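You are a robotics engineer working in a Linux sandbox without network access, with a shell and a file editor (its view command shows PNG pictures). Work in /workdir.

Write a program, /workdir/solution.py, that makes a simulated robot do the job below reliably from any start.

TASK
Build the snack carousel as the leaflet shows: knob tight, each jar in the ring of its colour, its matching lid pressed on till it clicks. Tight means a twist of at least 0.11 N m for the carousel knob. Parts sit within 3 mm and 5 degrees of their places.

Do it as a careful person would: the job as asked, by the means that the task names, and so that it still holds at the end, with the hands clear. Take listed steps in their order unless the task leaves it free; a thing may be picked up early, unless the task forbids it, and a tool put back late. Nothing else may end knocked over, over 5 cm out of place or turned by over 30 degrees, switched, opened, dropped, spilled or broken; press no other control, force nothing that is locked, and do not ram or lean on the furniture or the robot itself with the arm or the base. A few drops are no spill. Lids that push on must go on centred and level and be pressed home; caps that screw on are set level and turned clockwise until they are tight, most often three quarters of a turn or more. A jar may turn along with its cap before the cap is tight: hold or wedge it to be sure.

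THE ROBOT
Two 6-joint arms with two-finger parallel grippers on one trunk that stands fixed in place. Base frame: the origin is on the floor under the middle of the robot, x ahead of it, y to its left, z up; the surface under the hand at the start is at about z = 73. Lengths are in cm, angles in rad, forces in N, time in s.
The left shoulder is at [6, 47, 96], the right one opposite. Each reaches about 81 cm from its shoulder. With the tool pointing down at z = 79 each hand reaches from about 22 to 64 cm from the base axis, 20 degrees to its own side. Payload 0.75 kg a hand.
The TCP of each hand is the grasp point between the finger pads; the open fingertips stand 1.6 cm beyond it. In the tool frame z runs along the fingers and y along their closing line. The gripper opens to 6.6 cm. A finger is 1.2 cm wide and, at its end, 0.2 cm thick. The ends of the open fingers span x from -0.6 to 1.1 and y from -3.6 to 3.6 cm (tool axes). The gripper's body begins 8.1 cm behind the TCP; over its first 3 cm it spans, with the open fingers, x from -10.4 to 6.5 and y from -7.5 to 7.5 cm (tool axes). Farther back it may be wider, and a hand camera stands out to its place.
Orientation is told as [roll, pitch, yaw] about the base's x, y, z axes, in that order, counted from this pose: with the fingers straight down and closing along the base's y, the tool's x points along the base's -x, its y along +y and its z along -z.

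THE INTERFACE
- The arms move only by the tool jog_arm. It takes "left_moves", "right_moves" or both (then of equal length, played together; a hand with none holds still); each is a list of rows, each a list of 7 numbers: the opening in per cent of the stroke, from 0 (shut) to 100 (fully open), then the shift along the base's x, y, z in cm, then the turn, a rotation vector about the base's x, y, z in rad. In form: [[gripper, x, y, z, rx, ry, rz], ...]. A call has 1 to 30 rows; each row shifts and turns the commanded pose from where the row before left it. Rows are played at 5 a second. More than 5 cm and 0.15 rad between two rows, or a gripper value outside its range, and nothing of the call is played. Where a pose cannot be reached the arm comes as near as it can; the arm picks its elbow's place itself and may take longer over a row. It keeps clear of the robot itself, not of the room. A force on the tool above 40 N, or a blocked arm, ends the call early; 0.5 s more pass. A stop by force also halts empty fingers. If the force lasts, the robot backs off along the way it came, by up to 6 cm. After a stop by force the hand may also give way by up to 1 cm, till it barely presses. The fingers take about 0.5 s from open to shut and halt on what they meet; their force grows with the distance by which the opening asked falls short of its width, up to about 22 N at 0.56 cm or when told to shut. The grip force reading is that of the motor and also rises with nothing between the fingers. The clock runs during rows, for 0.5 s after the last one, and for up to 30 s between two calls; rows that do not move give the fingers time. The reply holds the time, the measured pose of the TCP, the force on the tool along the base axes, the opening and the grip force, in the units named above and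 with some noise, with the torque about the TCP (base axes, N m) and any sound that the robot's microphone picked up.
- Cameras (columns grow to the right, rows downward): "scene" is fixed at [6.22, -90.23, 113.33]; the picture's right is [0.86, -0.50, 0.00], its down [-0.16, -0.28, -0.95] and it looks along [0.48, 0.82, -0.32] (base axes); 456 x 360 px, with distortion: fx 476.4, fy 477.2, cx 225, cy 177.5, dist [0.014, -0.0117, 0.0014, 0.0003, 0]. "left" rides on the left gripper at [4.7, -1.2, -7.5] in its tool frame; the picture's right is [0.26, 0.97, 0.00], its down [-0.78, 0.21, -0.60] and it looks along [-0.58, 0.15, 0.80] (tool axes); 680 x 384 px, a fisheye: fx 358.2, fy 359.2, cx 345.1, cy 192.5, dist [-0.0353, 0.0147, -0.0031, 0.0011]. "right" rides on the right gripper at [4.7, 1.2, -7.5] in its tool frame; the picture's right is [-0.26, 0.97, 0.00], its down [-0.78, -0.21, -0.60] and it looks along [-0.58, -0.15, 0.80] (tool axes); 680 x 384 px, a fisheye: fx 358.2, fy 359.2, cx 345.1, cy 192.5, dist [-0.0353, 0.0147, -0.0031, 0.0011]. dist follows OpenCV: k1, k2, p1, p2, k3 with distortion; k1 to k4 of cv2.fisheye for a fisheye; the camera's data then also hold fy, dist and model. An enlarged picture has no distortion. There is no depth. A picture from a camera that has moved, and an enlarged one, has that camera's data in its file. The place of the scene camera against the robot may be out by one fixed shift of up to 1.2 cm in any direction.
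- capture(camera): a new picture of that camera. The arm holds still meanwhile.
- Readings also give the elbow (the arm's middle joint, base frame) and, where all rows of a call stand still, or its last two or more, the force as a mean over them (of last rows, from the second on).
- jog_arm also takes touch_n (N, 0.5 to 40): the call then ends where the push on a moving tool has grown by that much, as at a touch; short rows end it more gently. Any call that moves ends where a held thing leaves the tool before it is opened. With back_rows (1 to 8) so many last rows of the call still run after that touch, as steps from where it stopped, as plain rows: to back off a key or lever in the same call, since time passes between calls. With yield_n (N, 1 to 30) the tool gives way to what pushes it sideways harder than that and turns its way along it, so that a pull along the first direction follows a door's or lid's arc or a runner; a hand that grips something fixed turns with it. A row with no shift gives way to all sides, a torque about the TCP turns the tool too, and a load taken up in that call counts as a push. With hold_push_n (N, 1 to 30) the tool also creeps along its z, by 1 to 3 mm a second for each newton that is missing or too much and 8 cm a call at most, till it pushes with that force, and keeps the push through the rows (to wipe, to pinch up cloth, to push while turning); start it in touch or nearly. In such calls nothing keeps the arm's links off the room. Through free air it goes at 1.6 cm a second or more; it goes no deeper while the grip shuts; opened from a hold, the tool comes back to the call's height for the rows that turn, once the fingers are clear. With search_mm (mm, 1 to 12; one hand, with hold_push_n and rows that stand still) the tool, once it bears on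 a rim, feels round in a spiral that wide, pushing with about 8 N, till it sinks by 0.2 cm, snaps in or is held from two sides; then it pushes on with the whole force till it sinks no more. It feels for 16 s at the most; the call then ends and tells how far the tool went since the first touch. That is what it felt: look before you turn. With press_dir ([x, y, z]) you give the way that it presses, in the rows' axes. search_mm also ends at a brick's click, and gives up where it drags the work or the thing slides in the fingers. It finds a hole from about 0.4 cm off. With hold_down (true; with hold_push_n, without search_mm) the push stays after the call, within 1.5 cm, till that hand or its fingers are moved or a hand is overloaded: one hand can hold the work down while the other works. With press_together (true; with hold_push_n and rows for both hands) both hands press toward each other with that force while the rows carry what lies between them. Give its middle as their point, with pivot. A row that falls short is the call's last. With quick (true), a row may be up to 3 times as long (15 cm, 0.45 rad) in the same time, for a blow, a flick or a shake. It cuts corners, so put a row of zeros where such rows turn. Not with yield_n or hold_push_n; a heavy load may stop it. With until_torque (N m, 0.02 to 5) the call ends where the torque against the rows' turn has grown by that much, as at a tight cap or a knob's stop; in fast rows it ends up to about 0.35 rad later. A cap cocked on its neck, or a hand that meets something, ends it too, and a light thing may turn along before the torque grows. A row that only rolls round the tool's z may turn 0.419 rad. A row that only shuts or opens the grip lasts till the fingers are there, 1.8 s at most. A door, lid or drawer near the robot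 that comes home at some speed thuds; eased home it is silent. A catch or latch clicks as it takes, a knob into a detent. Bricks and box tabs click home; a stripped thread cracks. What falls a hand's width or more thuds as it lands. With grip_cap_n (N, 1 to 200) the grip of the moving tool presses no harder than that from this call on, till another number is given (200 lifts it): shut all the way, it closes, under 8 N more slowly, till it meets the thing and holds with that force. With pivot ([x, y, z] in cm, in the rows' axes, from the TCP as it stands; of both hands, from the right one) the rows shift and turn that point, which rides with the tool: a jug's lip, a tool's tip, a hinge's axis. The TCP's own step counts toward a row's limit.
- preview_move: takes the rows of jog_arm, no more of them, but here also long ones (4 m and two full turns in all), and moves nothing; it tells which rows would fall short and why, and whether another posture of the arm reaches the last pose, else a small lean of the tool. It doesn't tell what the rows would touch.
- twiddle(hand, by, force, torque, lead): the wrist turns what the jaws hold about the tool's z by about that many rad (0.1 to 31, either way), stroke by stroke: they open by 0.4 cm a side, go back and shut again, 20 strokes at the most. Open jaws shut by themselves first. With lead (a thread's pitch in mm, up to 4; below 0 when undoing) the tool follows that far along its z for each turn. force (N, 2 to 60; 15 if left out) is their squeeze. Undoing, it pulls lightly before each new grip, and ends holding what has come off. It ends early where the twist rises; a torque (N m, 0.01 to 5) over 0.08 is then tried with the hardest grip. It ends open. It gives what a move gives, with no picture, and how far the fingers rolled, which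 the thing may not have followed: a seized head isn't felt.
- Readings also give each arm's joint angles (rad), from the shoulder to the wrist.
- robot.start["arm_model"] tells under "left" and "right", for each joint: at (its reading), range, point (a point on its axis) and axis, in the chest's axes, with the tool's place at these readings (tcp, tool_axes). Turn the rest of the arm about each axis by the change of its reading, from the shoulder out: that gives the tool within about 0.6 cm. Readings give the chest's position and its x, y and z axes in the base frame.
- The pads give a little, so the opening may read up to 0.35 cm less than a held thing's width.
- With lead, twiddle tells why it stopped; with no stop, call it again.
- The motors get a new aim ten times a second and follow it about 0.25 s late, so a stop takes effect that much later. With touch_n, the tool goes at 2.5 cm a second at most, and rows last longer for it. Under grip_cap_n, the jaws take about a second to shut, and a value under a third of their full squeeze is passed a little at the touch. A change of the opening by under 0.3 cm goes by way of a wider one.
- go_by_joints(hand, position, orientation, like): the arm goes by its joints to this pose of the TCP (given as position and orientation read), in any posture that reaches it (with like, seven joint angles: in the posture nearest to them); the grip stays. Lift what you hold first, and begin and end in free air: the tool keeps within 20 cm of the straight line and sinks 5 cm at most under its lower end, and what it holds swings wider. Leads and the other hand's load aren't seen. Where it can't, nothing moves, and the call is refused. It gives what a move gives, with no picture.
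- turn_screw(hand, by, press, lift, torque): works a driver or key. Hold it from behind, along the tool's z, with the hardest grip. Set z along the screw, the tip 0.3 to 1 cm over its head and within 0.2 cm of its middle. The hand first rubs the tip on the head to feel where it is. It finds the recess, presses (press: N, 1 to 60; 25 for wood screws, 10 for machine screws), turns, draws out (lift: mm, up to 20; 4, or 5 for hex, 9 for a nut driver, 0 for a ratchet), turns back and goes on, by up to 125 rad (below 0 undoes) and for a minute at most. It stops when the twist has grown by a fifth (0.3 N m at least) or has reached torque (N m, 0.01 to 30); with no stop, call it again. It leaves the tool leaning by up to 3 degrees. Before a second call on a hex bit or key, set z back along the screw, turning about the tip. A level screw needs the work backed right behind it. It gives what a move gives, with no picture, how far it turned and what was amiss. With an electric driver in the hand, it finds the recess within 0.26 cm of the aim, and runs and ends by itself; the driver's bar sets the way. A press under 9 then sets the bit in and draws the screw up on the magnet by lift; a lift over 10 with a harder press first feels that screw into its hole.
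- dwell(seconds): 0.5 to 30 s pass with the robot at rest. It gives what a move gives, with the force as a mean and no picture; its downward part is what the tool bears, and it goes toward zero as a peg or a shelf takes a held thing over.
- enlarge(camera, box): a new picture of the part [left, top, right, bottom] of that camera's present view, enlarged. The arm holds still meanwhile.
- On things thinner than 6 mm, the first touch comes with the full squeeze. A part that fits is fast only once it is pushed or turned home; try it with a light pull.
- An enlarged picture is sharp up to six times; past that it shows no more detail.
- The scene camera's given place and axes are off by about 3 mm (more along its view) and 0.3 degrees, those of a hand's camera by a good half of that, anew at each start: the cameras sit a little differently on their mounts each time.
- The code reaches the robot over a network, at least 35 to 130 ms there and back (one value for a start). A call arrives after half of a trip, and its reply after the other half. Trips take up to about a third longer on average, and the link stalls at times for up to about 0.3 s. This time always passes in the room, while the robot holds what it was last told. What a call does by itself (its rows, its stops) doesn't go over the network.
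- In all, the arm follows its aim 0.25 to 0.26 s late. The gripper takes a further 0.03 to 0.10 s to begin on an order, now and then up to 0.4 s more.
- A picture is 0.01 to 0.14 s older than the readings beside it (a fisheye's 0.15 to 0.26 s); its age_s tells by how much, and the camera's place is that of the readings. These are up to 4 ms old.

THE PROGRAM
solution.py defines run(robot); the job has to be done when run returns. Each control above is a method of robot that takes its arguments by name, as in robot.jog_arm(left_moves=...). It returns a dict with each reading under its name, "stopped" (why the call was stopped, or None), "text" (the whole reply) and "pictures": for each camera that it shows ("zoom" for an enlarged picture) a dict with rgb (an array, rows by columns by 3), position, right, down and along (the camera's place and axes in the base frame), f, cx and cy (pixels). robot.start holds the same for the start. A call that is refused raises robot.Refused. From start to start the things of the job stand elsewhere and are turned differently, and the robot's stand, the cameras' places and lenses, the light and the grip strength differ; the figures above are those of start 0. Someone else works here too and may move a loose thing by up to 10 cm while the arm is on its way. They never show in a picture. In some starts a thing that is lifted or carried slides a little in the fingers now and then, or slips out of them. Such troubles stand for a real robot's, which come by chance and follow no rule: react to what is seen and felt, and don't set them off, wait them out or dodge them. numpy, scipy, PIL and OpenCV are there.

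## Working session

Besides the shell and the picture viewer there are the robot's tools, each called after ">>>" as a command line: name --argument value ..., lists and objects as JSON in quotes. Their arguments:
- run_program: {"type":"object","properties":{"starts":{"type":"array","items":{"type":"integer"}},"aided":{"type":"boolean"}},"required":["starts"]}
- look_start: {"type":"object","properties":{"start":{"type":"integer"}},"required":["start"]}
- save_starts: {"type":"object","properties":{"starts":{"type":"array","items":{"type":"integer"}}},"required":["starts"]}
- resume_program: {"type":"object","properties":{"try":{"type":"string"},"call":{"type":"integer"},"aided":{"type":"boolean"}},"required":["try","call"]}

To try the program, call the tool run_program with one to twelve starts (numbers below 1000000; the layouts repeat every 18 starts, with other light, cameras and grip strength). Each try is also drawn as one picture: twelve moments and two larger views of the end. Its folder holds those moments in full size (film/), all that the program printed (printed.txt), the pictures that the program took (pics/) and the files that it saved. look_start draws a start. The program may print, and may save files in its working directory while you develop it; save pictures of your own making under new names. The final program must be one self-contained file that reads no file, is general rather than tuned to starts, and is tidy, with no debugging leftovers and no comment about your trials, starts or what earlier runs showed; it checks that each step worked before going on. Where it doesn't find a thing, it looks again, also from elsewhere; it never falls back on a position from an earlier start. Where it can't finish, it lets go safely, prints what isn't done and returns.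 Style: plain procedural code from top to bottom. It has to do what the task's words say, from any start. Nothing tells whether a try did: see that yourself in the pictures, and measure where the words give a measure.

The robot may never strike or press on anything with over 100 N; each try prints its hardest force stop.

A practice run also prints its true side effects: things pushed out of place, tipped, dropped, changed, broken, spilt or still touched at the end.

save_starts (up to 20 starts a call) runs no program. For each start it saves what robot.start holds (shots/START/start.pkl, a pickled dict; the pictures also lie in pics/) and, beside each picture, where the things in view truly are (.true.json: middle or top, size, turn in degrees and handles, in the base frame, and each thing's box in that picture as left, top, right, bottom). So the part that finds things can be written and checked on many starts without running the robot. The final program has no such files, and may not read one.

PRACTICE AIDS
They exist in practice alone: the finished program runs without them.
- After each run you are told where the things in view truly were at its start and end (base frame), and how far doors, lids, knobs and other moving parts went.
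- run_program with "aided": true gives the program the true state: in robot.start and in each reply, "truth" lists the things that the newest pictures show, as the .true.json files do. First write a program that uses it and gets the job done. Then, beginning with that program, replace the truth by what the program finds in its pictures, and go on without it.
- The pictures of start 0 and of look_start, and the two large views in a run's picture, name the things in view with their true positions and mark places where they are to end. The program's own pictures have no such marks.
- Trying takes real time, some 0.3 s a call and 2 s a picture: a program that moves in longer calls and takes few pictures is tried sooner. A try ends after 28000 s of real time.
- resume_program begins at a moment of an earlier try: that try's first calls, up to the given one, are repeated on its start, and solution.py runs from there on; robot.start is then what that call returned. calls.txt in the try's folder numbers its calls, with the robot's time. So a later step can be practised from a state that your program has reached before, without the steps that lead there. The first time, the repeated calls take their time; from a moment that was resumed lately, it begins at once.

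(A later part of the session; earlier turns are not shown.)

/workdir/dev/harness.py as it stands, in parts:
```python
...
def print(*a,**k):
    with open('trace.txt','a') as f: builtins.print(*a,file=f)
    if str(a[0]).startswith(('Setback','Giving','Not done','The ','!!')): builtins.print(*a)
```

View /workdir/tmp/ends_050.png

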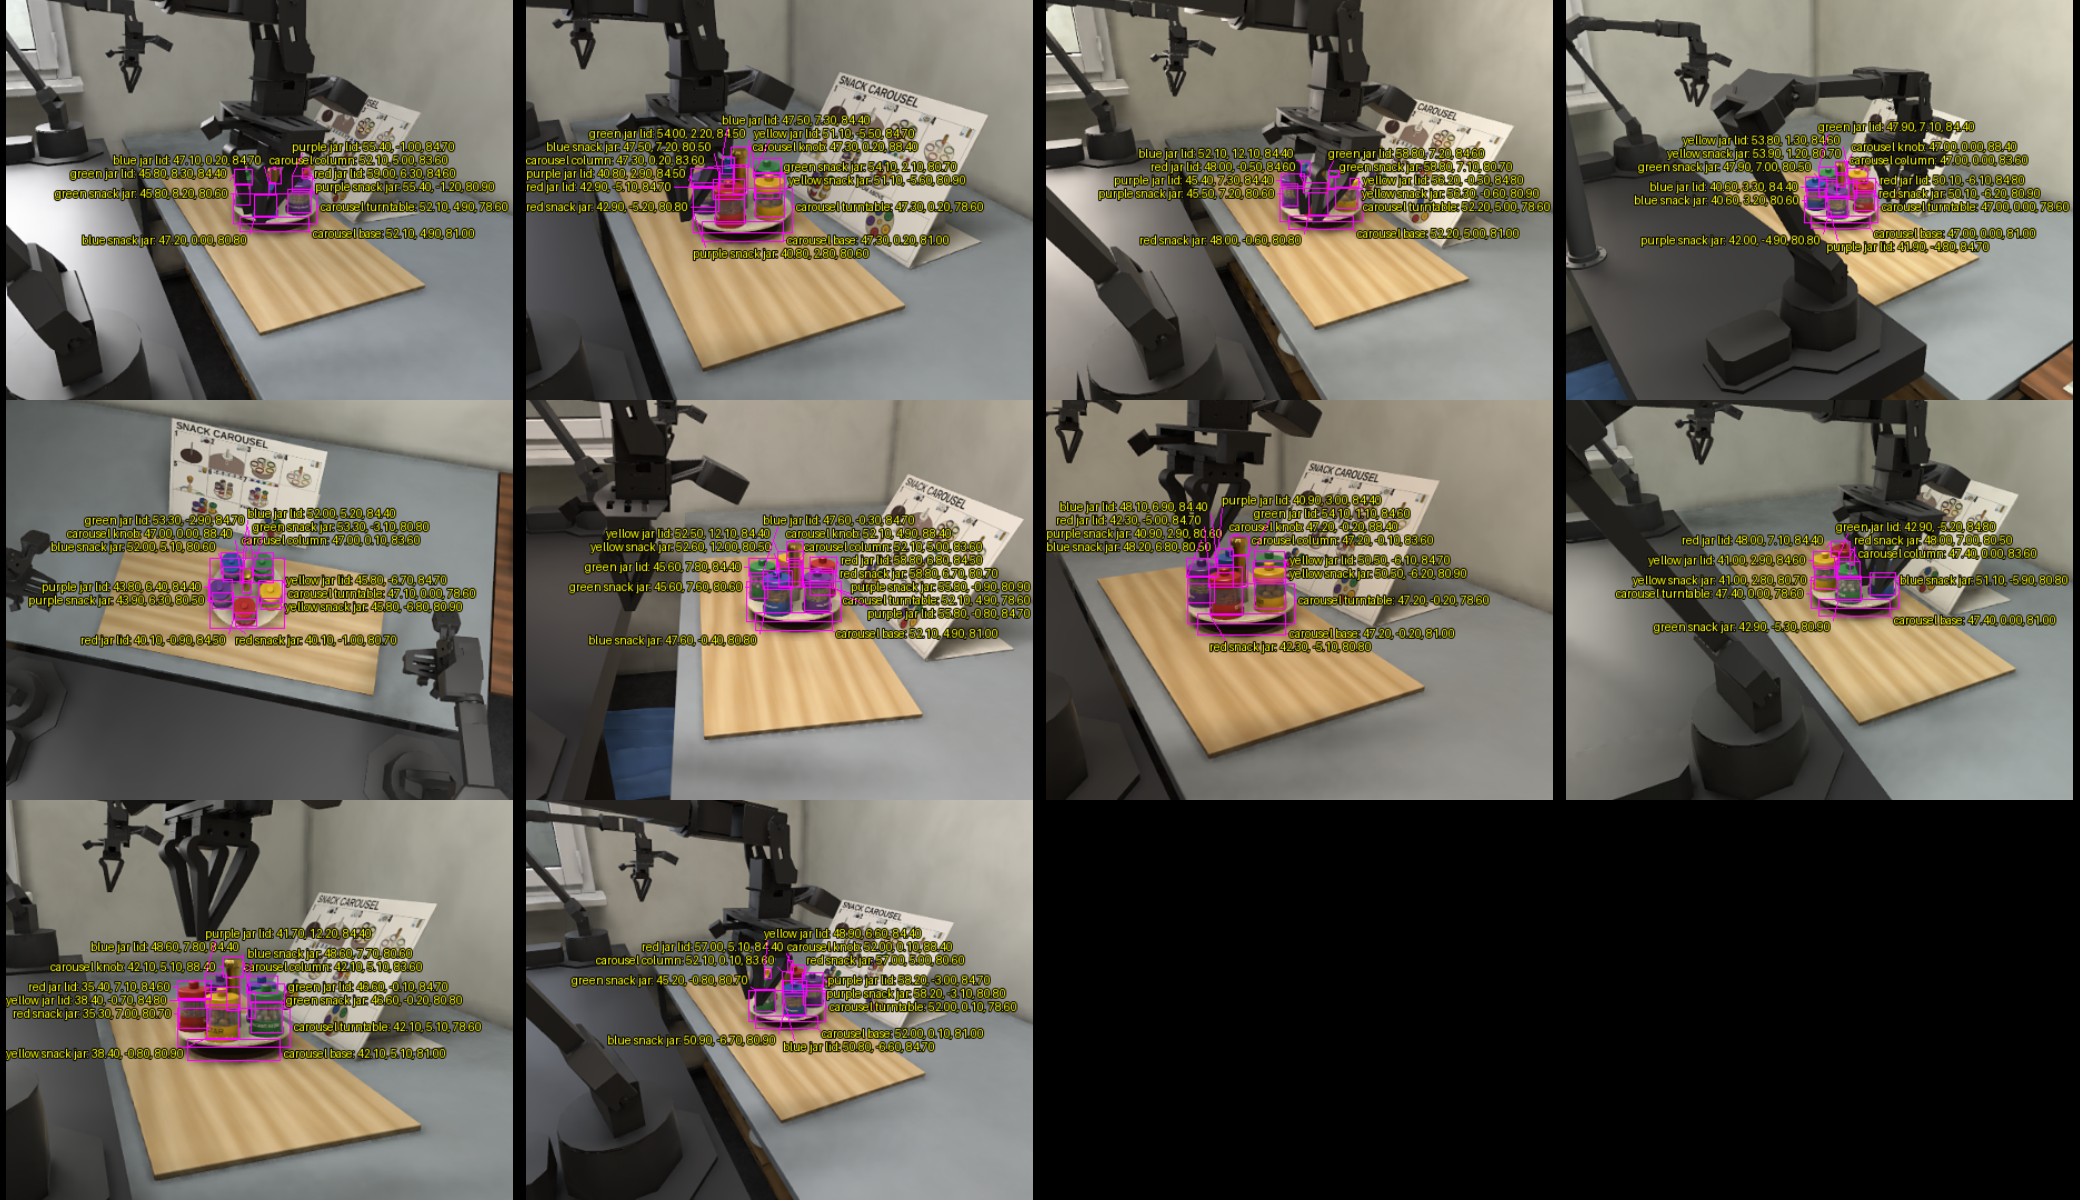

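>>> run_program --starts '[3010,3011,3012,3013,3014,3015,3016,3017]'

```text
start 3010: the program ran to its end; ended at 1275 s after 676 calls; force stops 0; side effects: none; picture: runs/051_start3010/film.png
truly, at the start (base frame, cm): carousel base middle [52.0, 5.0, 81.0], turned -90.0 degrees; bearing ring middle [33.9, 25.2, 74.3], turned -47.0 degrees; carousel turntable middle [53.0, 29.5, 75.8], turned -65.0 degrees; carousel column middle [31.9, 9.4, 76.9], turned -76.0 degrees; red snack jar middle [59.6, -21.0, 77.4], turned -93.0 degrees; yellow snack jar middle [36.4, -19.2, 77.4], turned -177.0 degrees; green snack jar middle [60.1, -12.5, 77.4], turned -101.0 degrees; blue snack jar middle [51.3, -39.6, 76.5], turned -65.0 degrees; purple snack jar middle [55.8, -29.8, 77.4], turned -9.0 degrees; carousel knob middle [32.9, 37.1, 75.5], turned -69.0 degrees; red jar lid middle [33.9, 2.8, 75.2], turned -74.0 degrees; yellow jar lid middle [64.9, -29.5, 75.2], turned -127.0 degrees; green jar lid middle [36.3, -34.1, 75.0], turned -29.0 degrees; blue jar lid middle [46.0, -11.6, 75.2], turned 151.0 degrees; purple jar lid middle [35.7, -6.4, 75.2], turned 96.0 degrees; carousel board middle [48.5, 5.0, 73.4], turned -90.0 degrees
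truly, at the end (base frame, cm): carousel base middle [52.0, 4.9, 81.0], turned -92.0 degrees; carousel turntable middle [52.0, 4.9, 78.6], turned 178.0 degrees; carousel column middle [52.0, 4.9, 83.6], turned -145.0 degrees; red snack jar middle [52.2, 11.9, 80.5], turned 150.0 degrees; yellow snack jar middle [45.4, 7.4, 80.6], turned 76.0 degrees; green snack jar middle [47.7, -0.5, 80.8], turned -118.0 degrees; blue snack jar middle [55.9, -0.8, 80.9], turned 17.0 degrees; purple snack jar middle [58.8, 6.9, 80.7], turned 109.0 degrees; carousel knob middle [52.0, 4.9, 88.4], turned -140.0 degrees; red jar lid middle [52.1, 12.0, 84.4], turned 131.0 degrees; yellow jar lid middle [45.4, 7.5, 84.4], turned 78.0 degrees; green jar lid middle [47.7, -0.4, 84.6], turned 99.0 degrees; blue jar lid middle [55.9, -0.7, 84.8], turned -127.0 degrees; purple jar lid middle [58.7, 7.0, 84.6], turned 153.0 degrees
Setback: the purple jar caught on its way down.
The carousel is built.

start 3011: the program ran to its end; ended at 1216 s after 615 calls; force stops 0; side effects: none; picture: runs/051_start3011/film.png
truly, at the start (base frame, cm): carousel base middle [47.0, 0.0, 81.0], turned -90.0 degrees; bearing ring middle [26.3, 34.7, 74.3], turned -1.0 degrees; carousel turntable middle [47.0, 28.6, 75.8], turned -176.0 degrees; carousel column middle [32.2, 40.3, 76.0], turned -91.0 degrees; red snack jar middle [56.0, -25.2, 77.4], turned -120.0 degrees; yellow snack jar middle [29.3, -8.1, 77.4], turned 43.0 degrees; green snack jar middle [56.0, -16.5, 77.4], turned -92.0 degrees; blue snack jar middle [41.1, -25.1, 77.4], turned -161.0 degrees; purple snack jar middle [73.2, -25.6, 76.5], turned -154.0 degrees; carousel knob middle [25.3, 5.1, 74.6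], turned 52.0 degrees; red jar lid middle [29.8, -32.7, 75.2], turned 14.0 degrees; yellow jar lid middle [25.8, -19.7, 75.1], turned 106.0 degrees; green jar lid middle [55.4, -40.3, 74.8], turned 87.0 degrees; blue jar lid middle [46.7, -35.7, 75.2], turned -117.0 degrees; purple jar lid middle [44.7, -16.5, 75.2], turned 18.0 degrees; carousel board middle [43.5, 0.0, 73.4], turned -90.0 degrees
truly, at the end (base frame, cm): carousel base middle [47.1, 0.0, 81.0], turned -90.0 degrees; carousel turntable middle [47.1, 0.0, 78.6], turned -78.0 degrees; carousel column middle [47.1, 0.0, 83.6], turned 29.0 degrees; red snack jar middle [40.3, -1.5, 80.7], turned -161.0 degrees; yellow snack jar middle [46.5, -6.9, 80.9], turned 75.0 degrees; green snack jar middle [53.6, -2.7, 80.8], turned -12.0 degrees; blue snack jar middle [51.8, 5.3, 80.6], turned 74.0 degrees; purple snack jar middle [43.7, 6.2, 80.5], turned 130.0 degrees; carousel knob middle [47.1, 0.0, 88.4], turned 158.0 degrees; red jar lid middle [40.2, -1.3, 84.5], turned 29.0 degrees; yellow jar lid middle [46.4, -6.8, 84.7], turned -25.0 degrees; green jar lid middle [53.5, -2.6, 84.7], turned 41.0 degrees; blue jar lid middle [51.8, 5.4, 84.4], turned 140.0 degrees; purple jar lid middle [43.6, 6.3, 84.3], turned -48.0 degrees
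The carousel is built.

start 3012: the program ran to its end; ended at 1246 s after 648 calls; force stops 0; side effects: none; picture: runs/051_start3012/film.png
truly, at the start (base frame, cm): carousel base middle [52.0, 5.0, 81.0], turned -90.0 degrees; bearing ring middle [57.4, 22.7, 74.3], turned -68.0 degrees; carousel turntable middle [50.6, 41.1, 75.8], turned -78.0 degrees; carousel column middle [36.3, 3.4, 76.9], turned -180.0 degrees; red snack jar middle [61.0, -20.2, 77.4], turned -120.0 degrees; yellow snack jar middle [52.3, -11.5, 77.4], turned -106.0 degrees; green snack jar middle [61.0, -11.5, 77.4], turned -92.0 degrees; blue snack jar middle [35.3, -15.5, 77.4], turned -92.0 degrees; purple snack jar middle [54.1, -35.0, 77.0], turned -167.0 degrees; carousel knob middle [29.5, 37.2, 74.6], turned 102.0 degrees; red jar lid middle [31.6, -4.2, 75.2], turned -66.0 degrees; yellow jar lid middle [46.9, -19.8, 75.2], turned -21.0 degrees; green jar lid middle [44.1, -34.0, 75.0], turned -12.0 degrees; blue jar lid middle [71.3, -27.7, 74.3], turned -134.0 degrees; purple jar lid middle [34.6, -25.6, 75.2], turned -39.0 degrees; carousel board middle [48.5, 5.0, 73.4], turned -90.0 degrees
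truly, at the end (base frame, cm): carousel base middle [52.0, 5.0, 81.0], turned -91.0 degrees; carousel turntable middle [52.0, 5.0, 78.6], turned -111.0 degrees; carousel column middle [52.0, 5.1, 83.6], turned -161.0 degrees; red snack jar middle [45.5, 7.6, 80.7], turned -166.0 degrees; yellow snack jar middle [47.6, -0.3, 80.9], turned -65.0 degrees; green snack jar middle [55.8, -0.7, 80.8], turned -45.0 degrees; blue snack jar middle [58.8, 6.8, 80.6], turned 18.0 degrees; purple snack jar middle [52.5, 12.1, 80.5], turned 139.0 degrees; carousel knob middle [52.0, 5.0, 88.4], turned 31.0 degrees; red jar lid middle [45.6, 7.7, 84.5], turned 134.0 degrees; yellow jar lid middle [47.6, -0.2, 84.7], turned -30.0 degrees; green jar lid middle [55.9, -0.6, 84.7], turned 107.0 degrees; blue jar lid middle [58.8, 7.0, 84.4], turned 76.0 degrees; purple jar lid middle [52.5, 12.2, 84.3], turned 159.0 degrees
Setback: the blue lid stands otherwise than planned.
The carousel is built.

start 3013: the program ran to its end; ended at 1280 s after 629 calls; force stops 0; side effects: none; picture: runs/051_start3013/film.png
truly, at the start (base frame, cm): carousel base middle [47.0, 0.0, 81.0], turned -90.0 degrees; bearing ring middle [26.6, 16.8, 74.3], turned 15.0 degrees; carousel turntable middle [46.7, 34.5, 75.8], turned 97.0 degrees; carousel column middle [28.9, -4.1, 76.9], turned 136.0 degrees; red snack jar middle [61.6, -45.7, 76.5], turned 149.0 degrees; yellow snack jar middle [46.8, -40.8, 76.9], turned 174.0 degrees; green snack jar middle [56.0, -16.5, 77.4], turned -92.0 degrees; blue snack jar middle [68.7, -31.4, 76.5], turned 179.0 degrees; purple snack jar middle [56.0, -33.8, 77.4], turned -64.0 degrees; carousel knob middle [27.5, 37.3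, 75.5], turned -93.0 degrees; red jar lid middle [44.8, -25.4, 75.2], turned 127.0 degrees; yellow jar lid middle [30.6, 3.0, 75.2], turned -96.0 degrees; green jar lid middle [30.2, -38.7, 75.1], turned 63.0 degrees; blue jar lid middle [28.5, -29.3, 75.2], turned -161.0 degrees; purple jar lid middle [26.1, -17.0, 75.2], turned -90.0 degrees; carousel board middle [43.5, 0.0, 73.4], turned -90.0 degrees
truly, at the end (base frame, cm): carousel base middle [47.3, -0.2, 81.0], turned -91.0 degrees; carousel turntable middle [47.3, -0.2, 78.7], turned 107.0 degrees; carousel column middle [47.3, -0.2, 83.6], turned -135.0 degrees; red snack jar middle [54.0, 1.9, 80.6], turned -17.0 degrees; yellow snack jar middle [47.5, 6.8, 80.5], turned 95.0 degrees; green snack jar middle [40.7, 2.1, 80.7], turned -96.0 degrees; blue snack jar middle [43.1, -5.7, 80.9], turned -157.0 degrees; purple snack jar middle [51.4, -5.9, 80.8], turned 57.0 degrees; carousel knob middle [47.3, -0.2, 88.4], turned 27.0 degrees; red jar lid middle [54.1, 2.0, 84.4], turned -17.0 degrees; yellow jar lid middle [47.5, 6.9, 84.4], turned 107.0 degrees; green jar lid middle [40.7, 2.2, 84.6], turned 67.0 degrees; blue jar lid middle [43.2, -5.6, 84.8], turned 138.0 degrees; purple jar lid middle [51.4, -5.8, 84.6], turned 158.0 degrees
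The carousel is built.

start 3014: the program ran to its end; ended at 1347 s after 689 calls; force stops 0; side effects: none; picture: runs/051_start3014/film.png
truly, at the start (base frame, cm): carousel base middle [47.6, 2.8, 81.0], turned 93.0 degrees; bearing ring middle [28.1, -0.8, 74.3], turned -134.0 degrees; carousel turntable middle [45.6, 30.2, 75.8], turned -86.0 degrees; carousel column middle [28.8, 41.6, 76.0], turned -68.0 degrees; red snack jar middle [75.8, -33.1, 76.5], turned -160.0 degrees; yellow snack jar middle [41.2, -17.7, 77.4], turned -130.0 degrees; green snack jar middle [56.0, -16.5, 77.4], turned -92.0 degrees; blue snack jar middle [34.1, -46.6, 76.5], turned 36.0 degrees; purple snack jar middle [53.3, -43.7, 76.5], turned 20.0 degrees; carousel knob middle [29.6, 29.0, 75.5], turned 115.0 degrees; red jar lid middle [31.0, -31.8, 75.2], turned -15.0 degrees; yellow jar lid middle [30.4, -23.1, 75.2], turned 163.0 degrees; green jar lid middle [41.7, -26.6, 75.2], turned -86.0 degrees; blue jar lid middle [66.6, -27.8, 74.3], turned -22.0 degrees; purple jar lid middle [25.2, -10.8, 75.0], turned -87.0 degrees; carousel board middle [43.5, 0.0, 73.4], turned -90.0 degrees
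truly, at the end (base frame, cm): carousel base middle [47.7, 2.7, 81.0], turned 93.0 degrees; carousel turntable middle [47.7, 2.7, 78.6], turned 69.0 degrees; carousel column middle [47.7, 2.7, 83.6], turned 107.0 degrees; red snack jar middle [54.3, 0.1, 80.7], turned -3.0 degrees; yellow snack jar middle [52.3, 8.0, 80.9], turned 13.0 degrees; green snack jar middle [43.9, 8.6, 80.8], turned -138.0 degrees; blue snack jar middle [41.0, 1.0, 80.6], turned 129.0 degrees; purple snack jar middle [47.3, -4.3, 80.5], turned 149.0 degrees; carousel knob middle [47.7, 2.7, 88.4], turned -136.0 degrees; red jar lid middle [54.3, 0.0, 84.5], turned -126.0 degrees; yellow jar lid middle [52.2, 7.9, 84.7], turned 7.0 degrees; green jar lid middle [43.9, 8.5, 84.7], turned -180.0 degrees; blue jar lid middle [41.0, 0.9, 84.4], turned -105.0 degrees; purple jar lid middle [47.3, -4.4, 84.3], turned 173.0 degrees
The carousel is built.

start 3015: the program ran to its end; ended at 1284 s after 647 calls; force stops 0; side effects: none; picture: runs/051_start3015/film.png
truly, at the start (base frame, cm): carousel base middle [48.9, 3.8, 81.0], turned 99.0 degrees; bearing ring middle [29.5, 13.3, 74.3], turned -114.0 degrees; carousel turntable middle [49.0, 29.3, 75.8], turned 3.0 degrees; carousel column middle [26.7, 27.0, 76.9], turned -38.0 degrees; red snack jar middle [66.9, -29.9, 76.5], turned -17.0 degrees; yellow snack jar middle [46.3, -14.0, 77.4], turned -162.0 degrees; green snack jar middle [55.7, -37.5, 77.4], turned 69.0 degrees; blue snack jar middle [42.5, -26.1, 77.4], turned -163.0 degrees; purple snack jar middle [54.3, -26.1, 77.4], turned -89.0 degrees; carousel knob middle [30.8, -0.9, 75.5], turned -170.0 degrees; red jar lid middle [29.5,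 -9.1, 75.2], turned -177.0 degrees; yellow jar lid middle [26.7, -20.0, 75.2], turned 88.0 degrees; green jar lid middle [33.5, -42.5, 74.3], turned 10.0 degrees; blue jar lid middle [29.7, -32.6, 75.2], turned -143.0 degrees; purple jar lid middle [43.8, -38.9, 75.1], turned 131.0 degrees; carousel board middle [43.5, 0.0, 73.4], turned -90.0 degrees
truly, at the end (base frame, cm): carousel base middle [49.1, 3.8, 81.0], turned 98.0 degrees; carousel turntable middle [49.1, 3.8, 78.6], turned -106.0 degrees; carousel column middle [49.1, 3.8, 83.6], turned -107.0 degrees; red snack jar middle [42.3, 5.8, 80.7], turned -49.0 degrees; yellow snack jar middle [45.1, -2.1, 80.5], turned 173.0 degrees; green snack jar middle [53.2, -1.7, 80.6], turned -136.0 degrees; blue snack jar middle [55.7, 6.1, 80.8], turned -30.0 degrees; purple snack jar middle [48.8, 10.8, 80.9], turned 169.0 degrees; carousel knob middle [49.1, 3.8, 88.4], turned -90.0 degrees; red jar lid middle [42.3, 5.7, 84.5], turned 35.0 degrees; yellow jar lid middle [45.0, -2.2, 84.3], turned 33.0 degrees; green jar lid middle [53.2, -1.8, 84.4], turned 86.0 degrees; blue jar lid middle [55.6, 6.0, 84.7], turned -88.0 degrees; purple jar lid middle [48.8, 10.7, 84.8], turned 133.0 degrees
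The carousel is built.

start 3016: the program ran to its end; ended at 1247 s after 611 calls; force stops 0; side effects: none; picture: runs/051_start3016/film.png
truly, at the start (base frame, cm): carousel base middle [47.0, 0.0, 81.0], turned -90.0 degrees; bearing ring middle [28.1, 18.5, 74.3], turned -113.0 degrees; carousel turntable middle [49.5, 28.8, 75.8], turned 176.0 degrees; carousel column middle [33.1, 5.3, 76.9], turned 25.0 degrees; red snack jar middle [36.4, -36.6, 77.4], turned -94.0 degrees; yellow snack jar middle [27.9, -28.7, 77.4], turned -100.0 degrees; green snack jar middle [65.1, -25.9, 76.5], turned -92.0 degrees; blue snack jar middle [47.3, -25.2, 77.4], turned -78.0 degrees; purple snack jar middle [51.1, -33.8, 77.4], turned -31.0 degrees; carousel knob middle [28.8, 28.1, 75.5], turned -6.0 degrees; red jar lid middle [27.9, -5.9, 75.2], turned -113.0 degrees; yellow jar lid middle [36.0, -26.6, 75.2], turned 75.0 degrees; green jar lid middle [49.3, -45.2, 74.3], turned 132.0 degrees; blue jar lid middle [68.5, -40.9, 74.3], turned 7.0 degrees; purple jar lid middle [28.8, -17.8, 75.2], turned -110.0 degrees; carousel board middle [43.5, 0.0, 73.4], turned -90.0 degrees
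truly, at the end (base frame, cm): carousel base middle [47.1, 0.0, 81.0], turned -94.0 degrees; carousel turntable middle [47.1, 0.0, 78.6], turned 133.0 degrees; carousel column middle [47.2, 0.1, 83.6], turned -11.0 degrees; red snack jar middle [52.2, 4.9, 80.6], turned 115.0 degrees; yellow snack jar middle [44.1, 6.3, 80.5], turned -131.0 degrees; green snack jar middle [40.3, -0.9, 80.7], turned -123.0 degrees; blue snack jar middle [45.9, -6.8, 80.9], turned -25.0 degrees; purple snack jar middle [53.2, -3.3, 80.8], turned 65.0 degrees; carousel knob middle [47.1, 0.0, 88.4], turned -59.0 degrees; red jar lid middle [52.1, 5.0, 84.4], turned 45.0 degrees; yellow jar lid middle [44.1, 6.4, 84.4], turned -168.0 degrees; green jar lid middle [40.2, -0.7, 84.5], turned -175.0 degrees; blue jar lid middle [45.9, -6.7, 84.7], turned 47.0 degrees; purple jar lid middle [53.2, -3.2, 84.7], turned 119.0 degrees
The carousel is built.

start 3017: the program ran to its end; ended at 1171 s after 597 calls; force stops 0; side effects: none; picture: runs/051_start3017/film.png
truly, at the start (base frame, cm): carousel base middle [47.0, 0.0, 81.0], turned -90.0 degrees; bearing ring middle [26.6, -1.4, 74.3], turned 20.0 degrees; carousel turntable middle [46.4, 27.3, 75.8], turned -175.0 degrees; carousel column middle [28.3, 36.3, 76.9], turned 12.0 degrees; red snack jar middle [30.3, -23.9, 77.4], turned -86.0 degrees; yellow snack jar middle [47.1, -18.6, 77.4], turned -146.0 degrees; green snack jar middle [56.0, -16.5, 77.4], turned -92.0 degrees; blue snack jar middle [54.9, -24.1, 77.4], turned 89.0 degrees; purple snack jar middle [60.2, -40.7, 76.9], turned 77.0 degrees; carousel knob middle [27.3, 27.3, 75.5], turned 98.0 degrees; red jar lid middle [29.1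, -14.6, 75.2], turned -93.0 degrees; yellow jar lid middle [39.6, -29.4, 75.2], turned -76.0 degrees; green jar lid middle [33.0, -38.8, 75.1], turned -48.0 degrees; blue jar lid middle [46.9, -38.8, 75.1], turned 97.0 degrees; purple jar lid middle [38.7, -16.5, 75.2], turned -90.0 degrees; carousel board middle [43.5, 0.0, 73.4], turned -90.0 degrees
truly, at the end (base frame, cm): carousel base middle [47.1, -0.1, 81.0], turned -90.0 degrees; carousel turntable middle [47.1, -0.1, 78.6], turned 65.0 degrees; carousel column middle [47.1, -0.1, 83.6], turned -87.0 degrees; red snack jar middle [53.5, -2.8, 80.8], turned -8.0 degrees; yellow snack jar middle [51.8, 5.2, 80.6], turned 39.0 degrees; green snack jar middle [43.5, 6.1, 80.5], turned 142.0 degrees; blue snack jar middle [40.2, -1.3, 80.7], turned 104.0 degrees; purple snack jar middle [46.3, -7.0, 80.9], turned 165.0 degrees; carousel knob middle [47.1, -0.1, 88.4], turned -125.0 degrees; red jar lid middle [53.4, -2.7, 84.7], turned 5.0 degrees; yellow jar lid middle [51.8, 5.3, 84.4], turned 3.0 degrees; green jar lid middle [43.5, 6.2, 84.3], turned 91.0 degrees; blue jar lid middle [40.2, -1.2, 84.5], turned 167.0 degrees; purple jar lid middle [46.2, -6.9, 84.7], turned 4.0 degrees
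The carousel is built.
```

```bash
cd /workdir && python3 -c "
from PIL import Image
import numpy as np
ims=[np.array(Image.open(f'runs/051_start{s}/film.png').convert('RGB')) for s in range(3010,3018)]
c=[i[600:,60:580] for i in ims]
rows=[np.hstack(c[i:i+4]) for i in range(0,8,4)]
Image.fromarray(np.vstack(rows)).save('tmp/ends_051.png')
"; cmp solution.py runs/051_start3017/solution.py && echo same; grep -nE "open\(|imwrite|np\.save|pickle|truth|\.load" solution.py; for s in runs/05[01]_start30*; do echo -n "$s: "; tr '\n' ' ' < $s/printed.txt; echo; done; head -5 runs/051_start3017/calls.txt; ls runs/051_start3017/pics | tail -8
```

```text
same
268:        arm.load = np.r_[reply[arm.name + "_ft_force"], reply[arm.name + "_moment"]]
1606:            twists.append(arm.load[5])
runs/050_start3000: The carousel is built. 
runs/050_start3001: Setback: the purple jar stands otherwise than planned. The carousel is built. 
runs/050_start3002: Setback: the red lid caught on its way down. The carousel is built. 
runs/050_start3003: The carousel is built. 
runs/050_start3004: The carousel is built. 
runs/050_start3005: Setback: the red jar is not where it should be. The carousel is built. 
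runs/050_start3006: The carousel is built. 
runs/050_start3007: The carousel is built. 
runs/050_start3008: The carousel is built. 
runs/050_start3009: The carousel is built. 
runs/051_start3010: Setback: the purple jar caught on its way down. The carousel is built. 
runs/051_start3011: The carousel is built. 
runs/051_start3012: Setback: the blue lid stands otherwise than planned. The carousel is built. 
runs/051_start3013: The carousel is built. 
runs/051_start3014: The carousel is built. 
runs/051_start3015: The carousel is built. 
runs/051_start3016: The carousel is built. 
runs/051_start3017: The carousel is built. 
1 3.6 s jog_arm
2 5.9 s jog_arm
3 6.0 s capture
4 8.9 s jog_arm
5 9.0 s capture
634_right.json
634_right.png
636_right.json
636_right.png
643_right.json
643_right.png
652_right.json
652_right.png
```

View /workdir/tmp/ends_051.png

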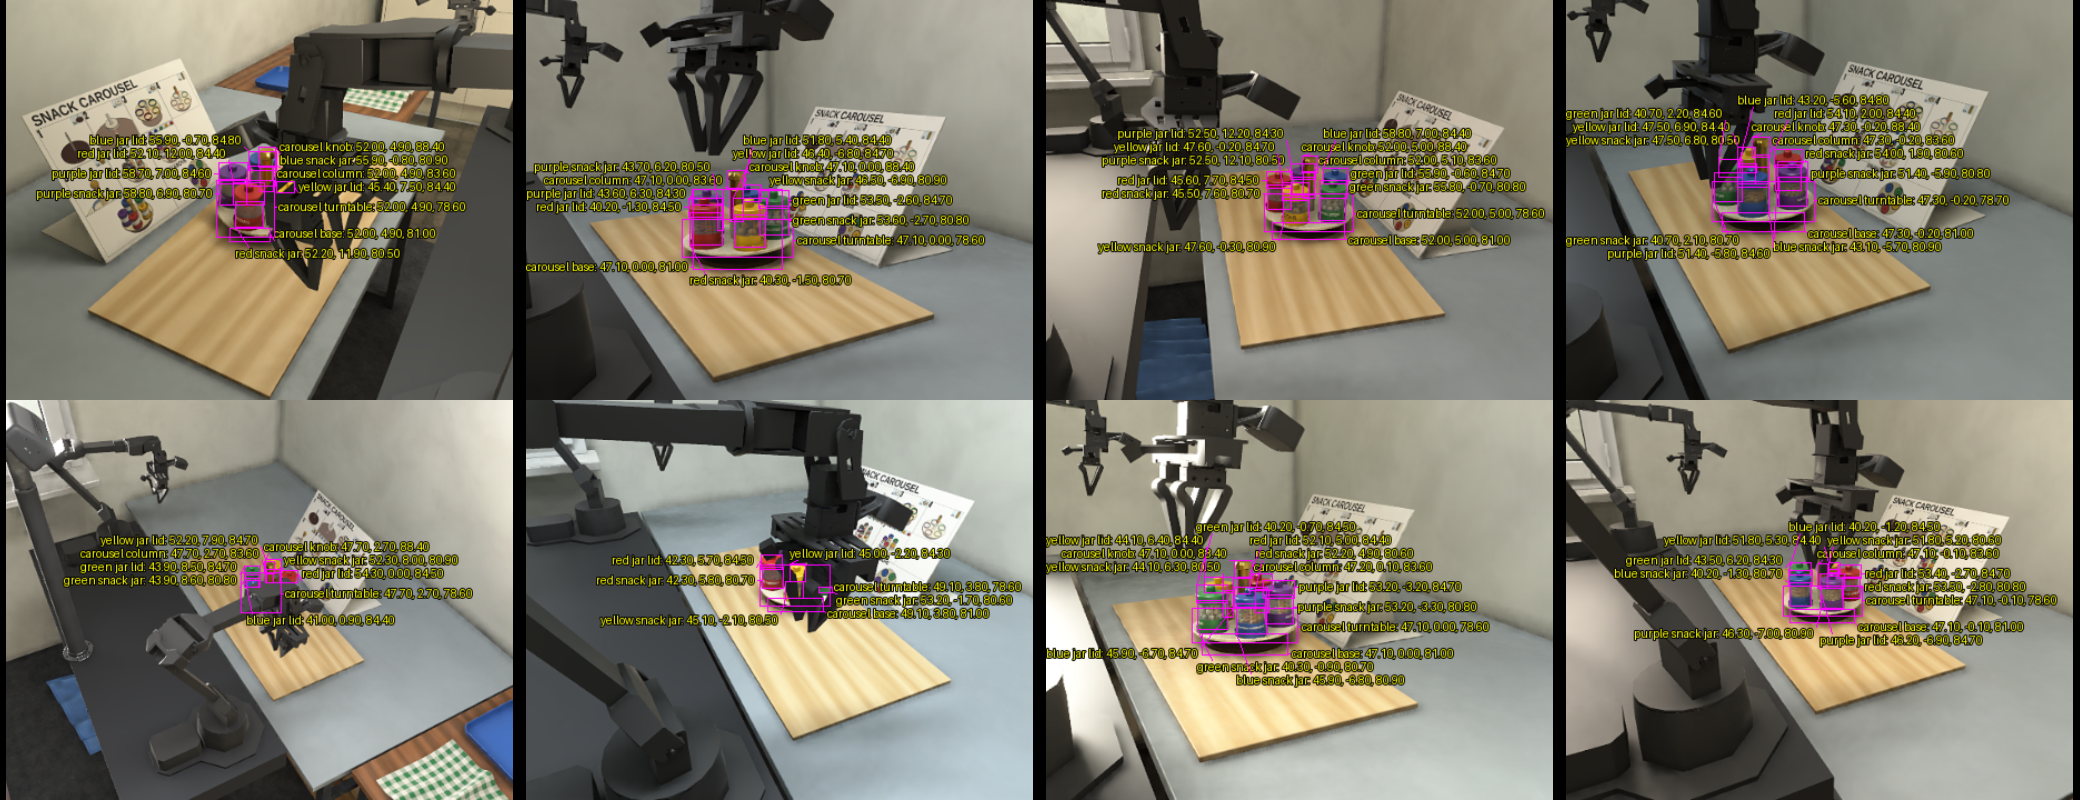

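```bash
cd /workdir && cat runs/049_start2008/printed.txt; python3 - <<'E'
import numpy as np
R={3010:((52.0,4.9,178),[(52.2,11.9),(45.4,7.4),(47.7,-0.5),(55.9,-0.8),(58.8,6.9)]),
3011:((47.1,0,-78),[(40.3,-1.5),(46.5,-6.9),(53.6,-2.7),(51.8,5.3),(43.7,6.2)]),
3012:((52,5,-111),[(45.5,7.6),(47.6,-.3),(55.8,-.7),(58.8,6.8),(52.5,12.1)]),
3013:((47.3,-.2,107),[(54,1.9),(47.5,6.8),(40.7,2.1),(43.1,-5.7),(51.4,-5.9)]),
3014:((47.7,2.7,69),[(54.3,.1),(52.3,8),(43.9,8.6),(41,1),(47.3,-4.3)]),
3015:((49.1,3.8,-106),[(42.3,5.8),(45.1,-2.1),(53.2,-1.7),(55.7,6.1),(48.8,10.8)]),
3016:((47.1,0,133),[(52.2,4.9),(44.1,6.3),(40.3,-.9),(45.9,-6.8),(53.2,-3.3)]),
3017:((47.1,-.1,65),[(53.5,-2.8),(51.8,5.2),(43.5,6.1),(40.2,-1.3),(46.3,-7)])}
for s,((x,y,a),j) in R.items():
    t=np.radians(a-90+72*np.arange(5)); e=np.c_[x+7*np.cos(t),y+7*np.sin(t)]
    print(s,np.round(10*np.linalg.norm(np.array(j)-e,axis=1),1),'mm')
E
cmp solution.py tmp/solution_v5.py && echo unchanged
```

```text
The carousel is built.
3010 [0.4 1.1 1.2 1.  1. ] mm
3011 [0.6 1.5 1.8 1.  1.7] mm
3012 [1.  1.4 1.7 0.4 1.7] mm
3013 [0.5 0.8 0.3 0.9 0.9] mm
3014 [1.1 2.4 0.3 1.3 0.3] mm
3015 [1.  1.3 2.1 1.  0.6] mm
3016 [1.3 0.6 1.6 1.5 1. ] mm
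3017 [2.6 2.  2.2 1.4 0.7] mm
unchanged
```

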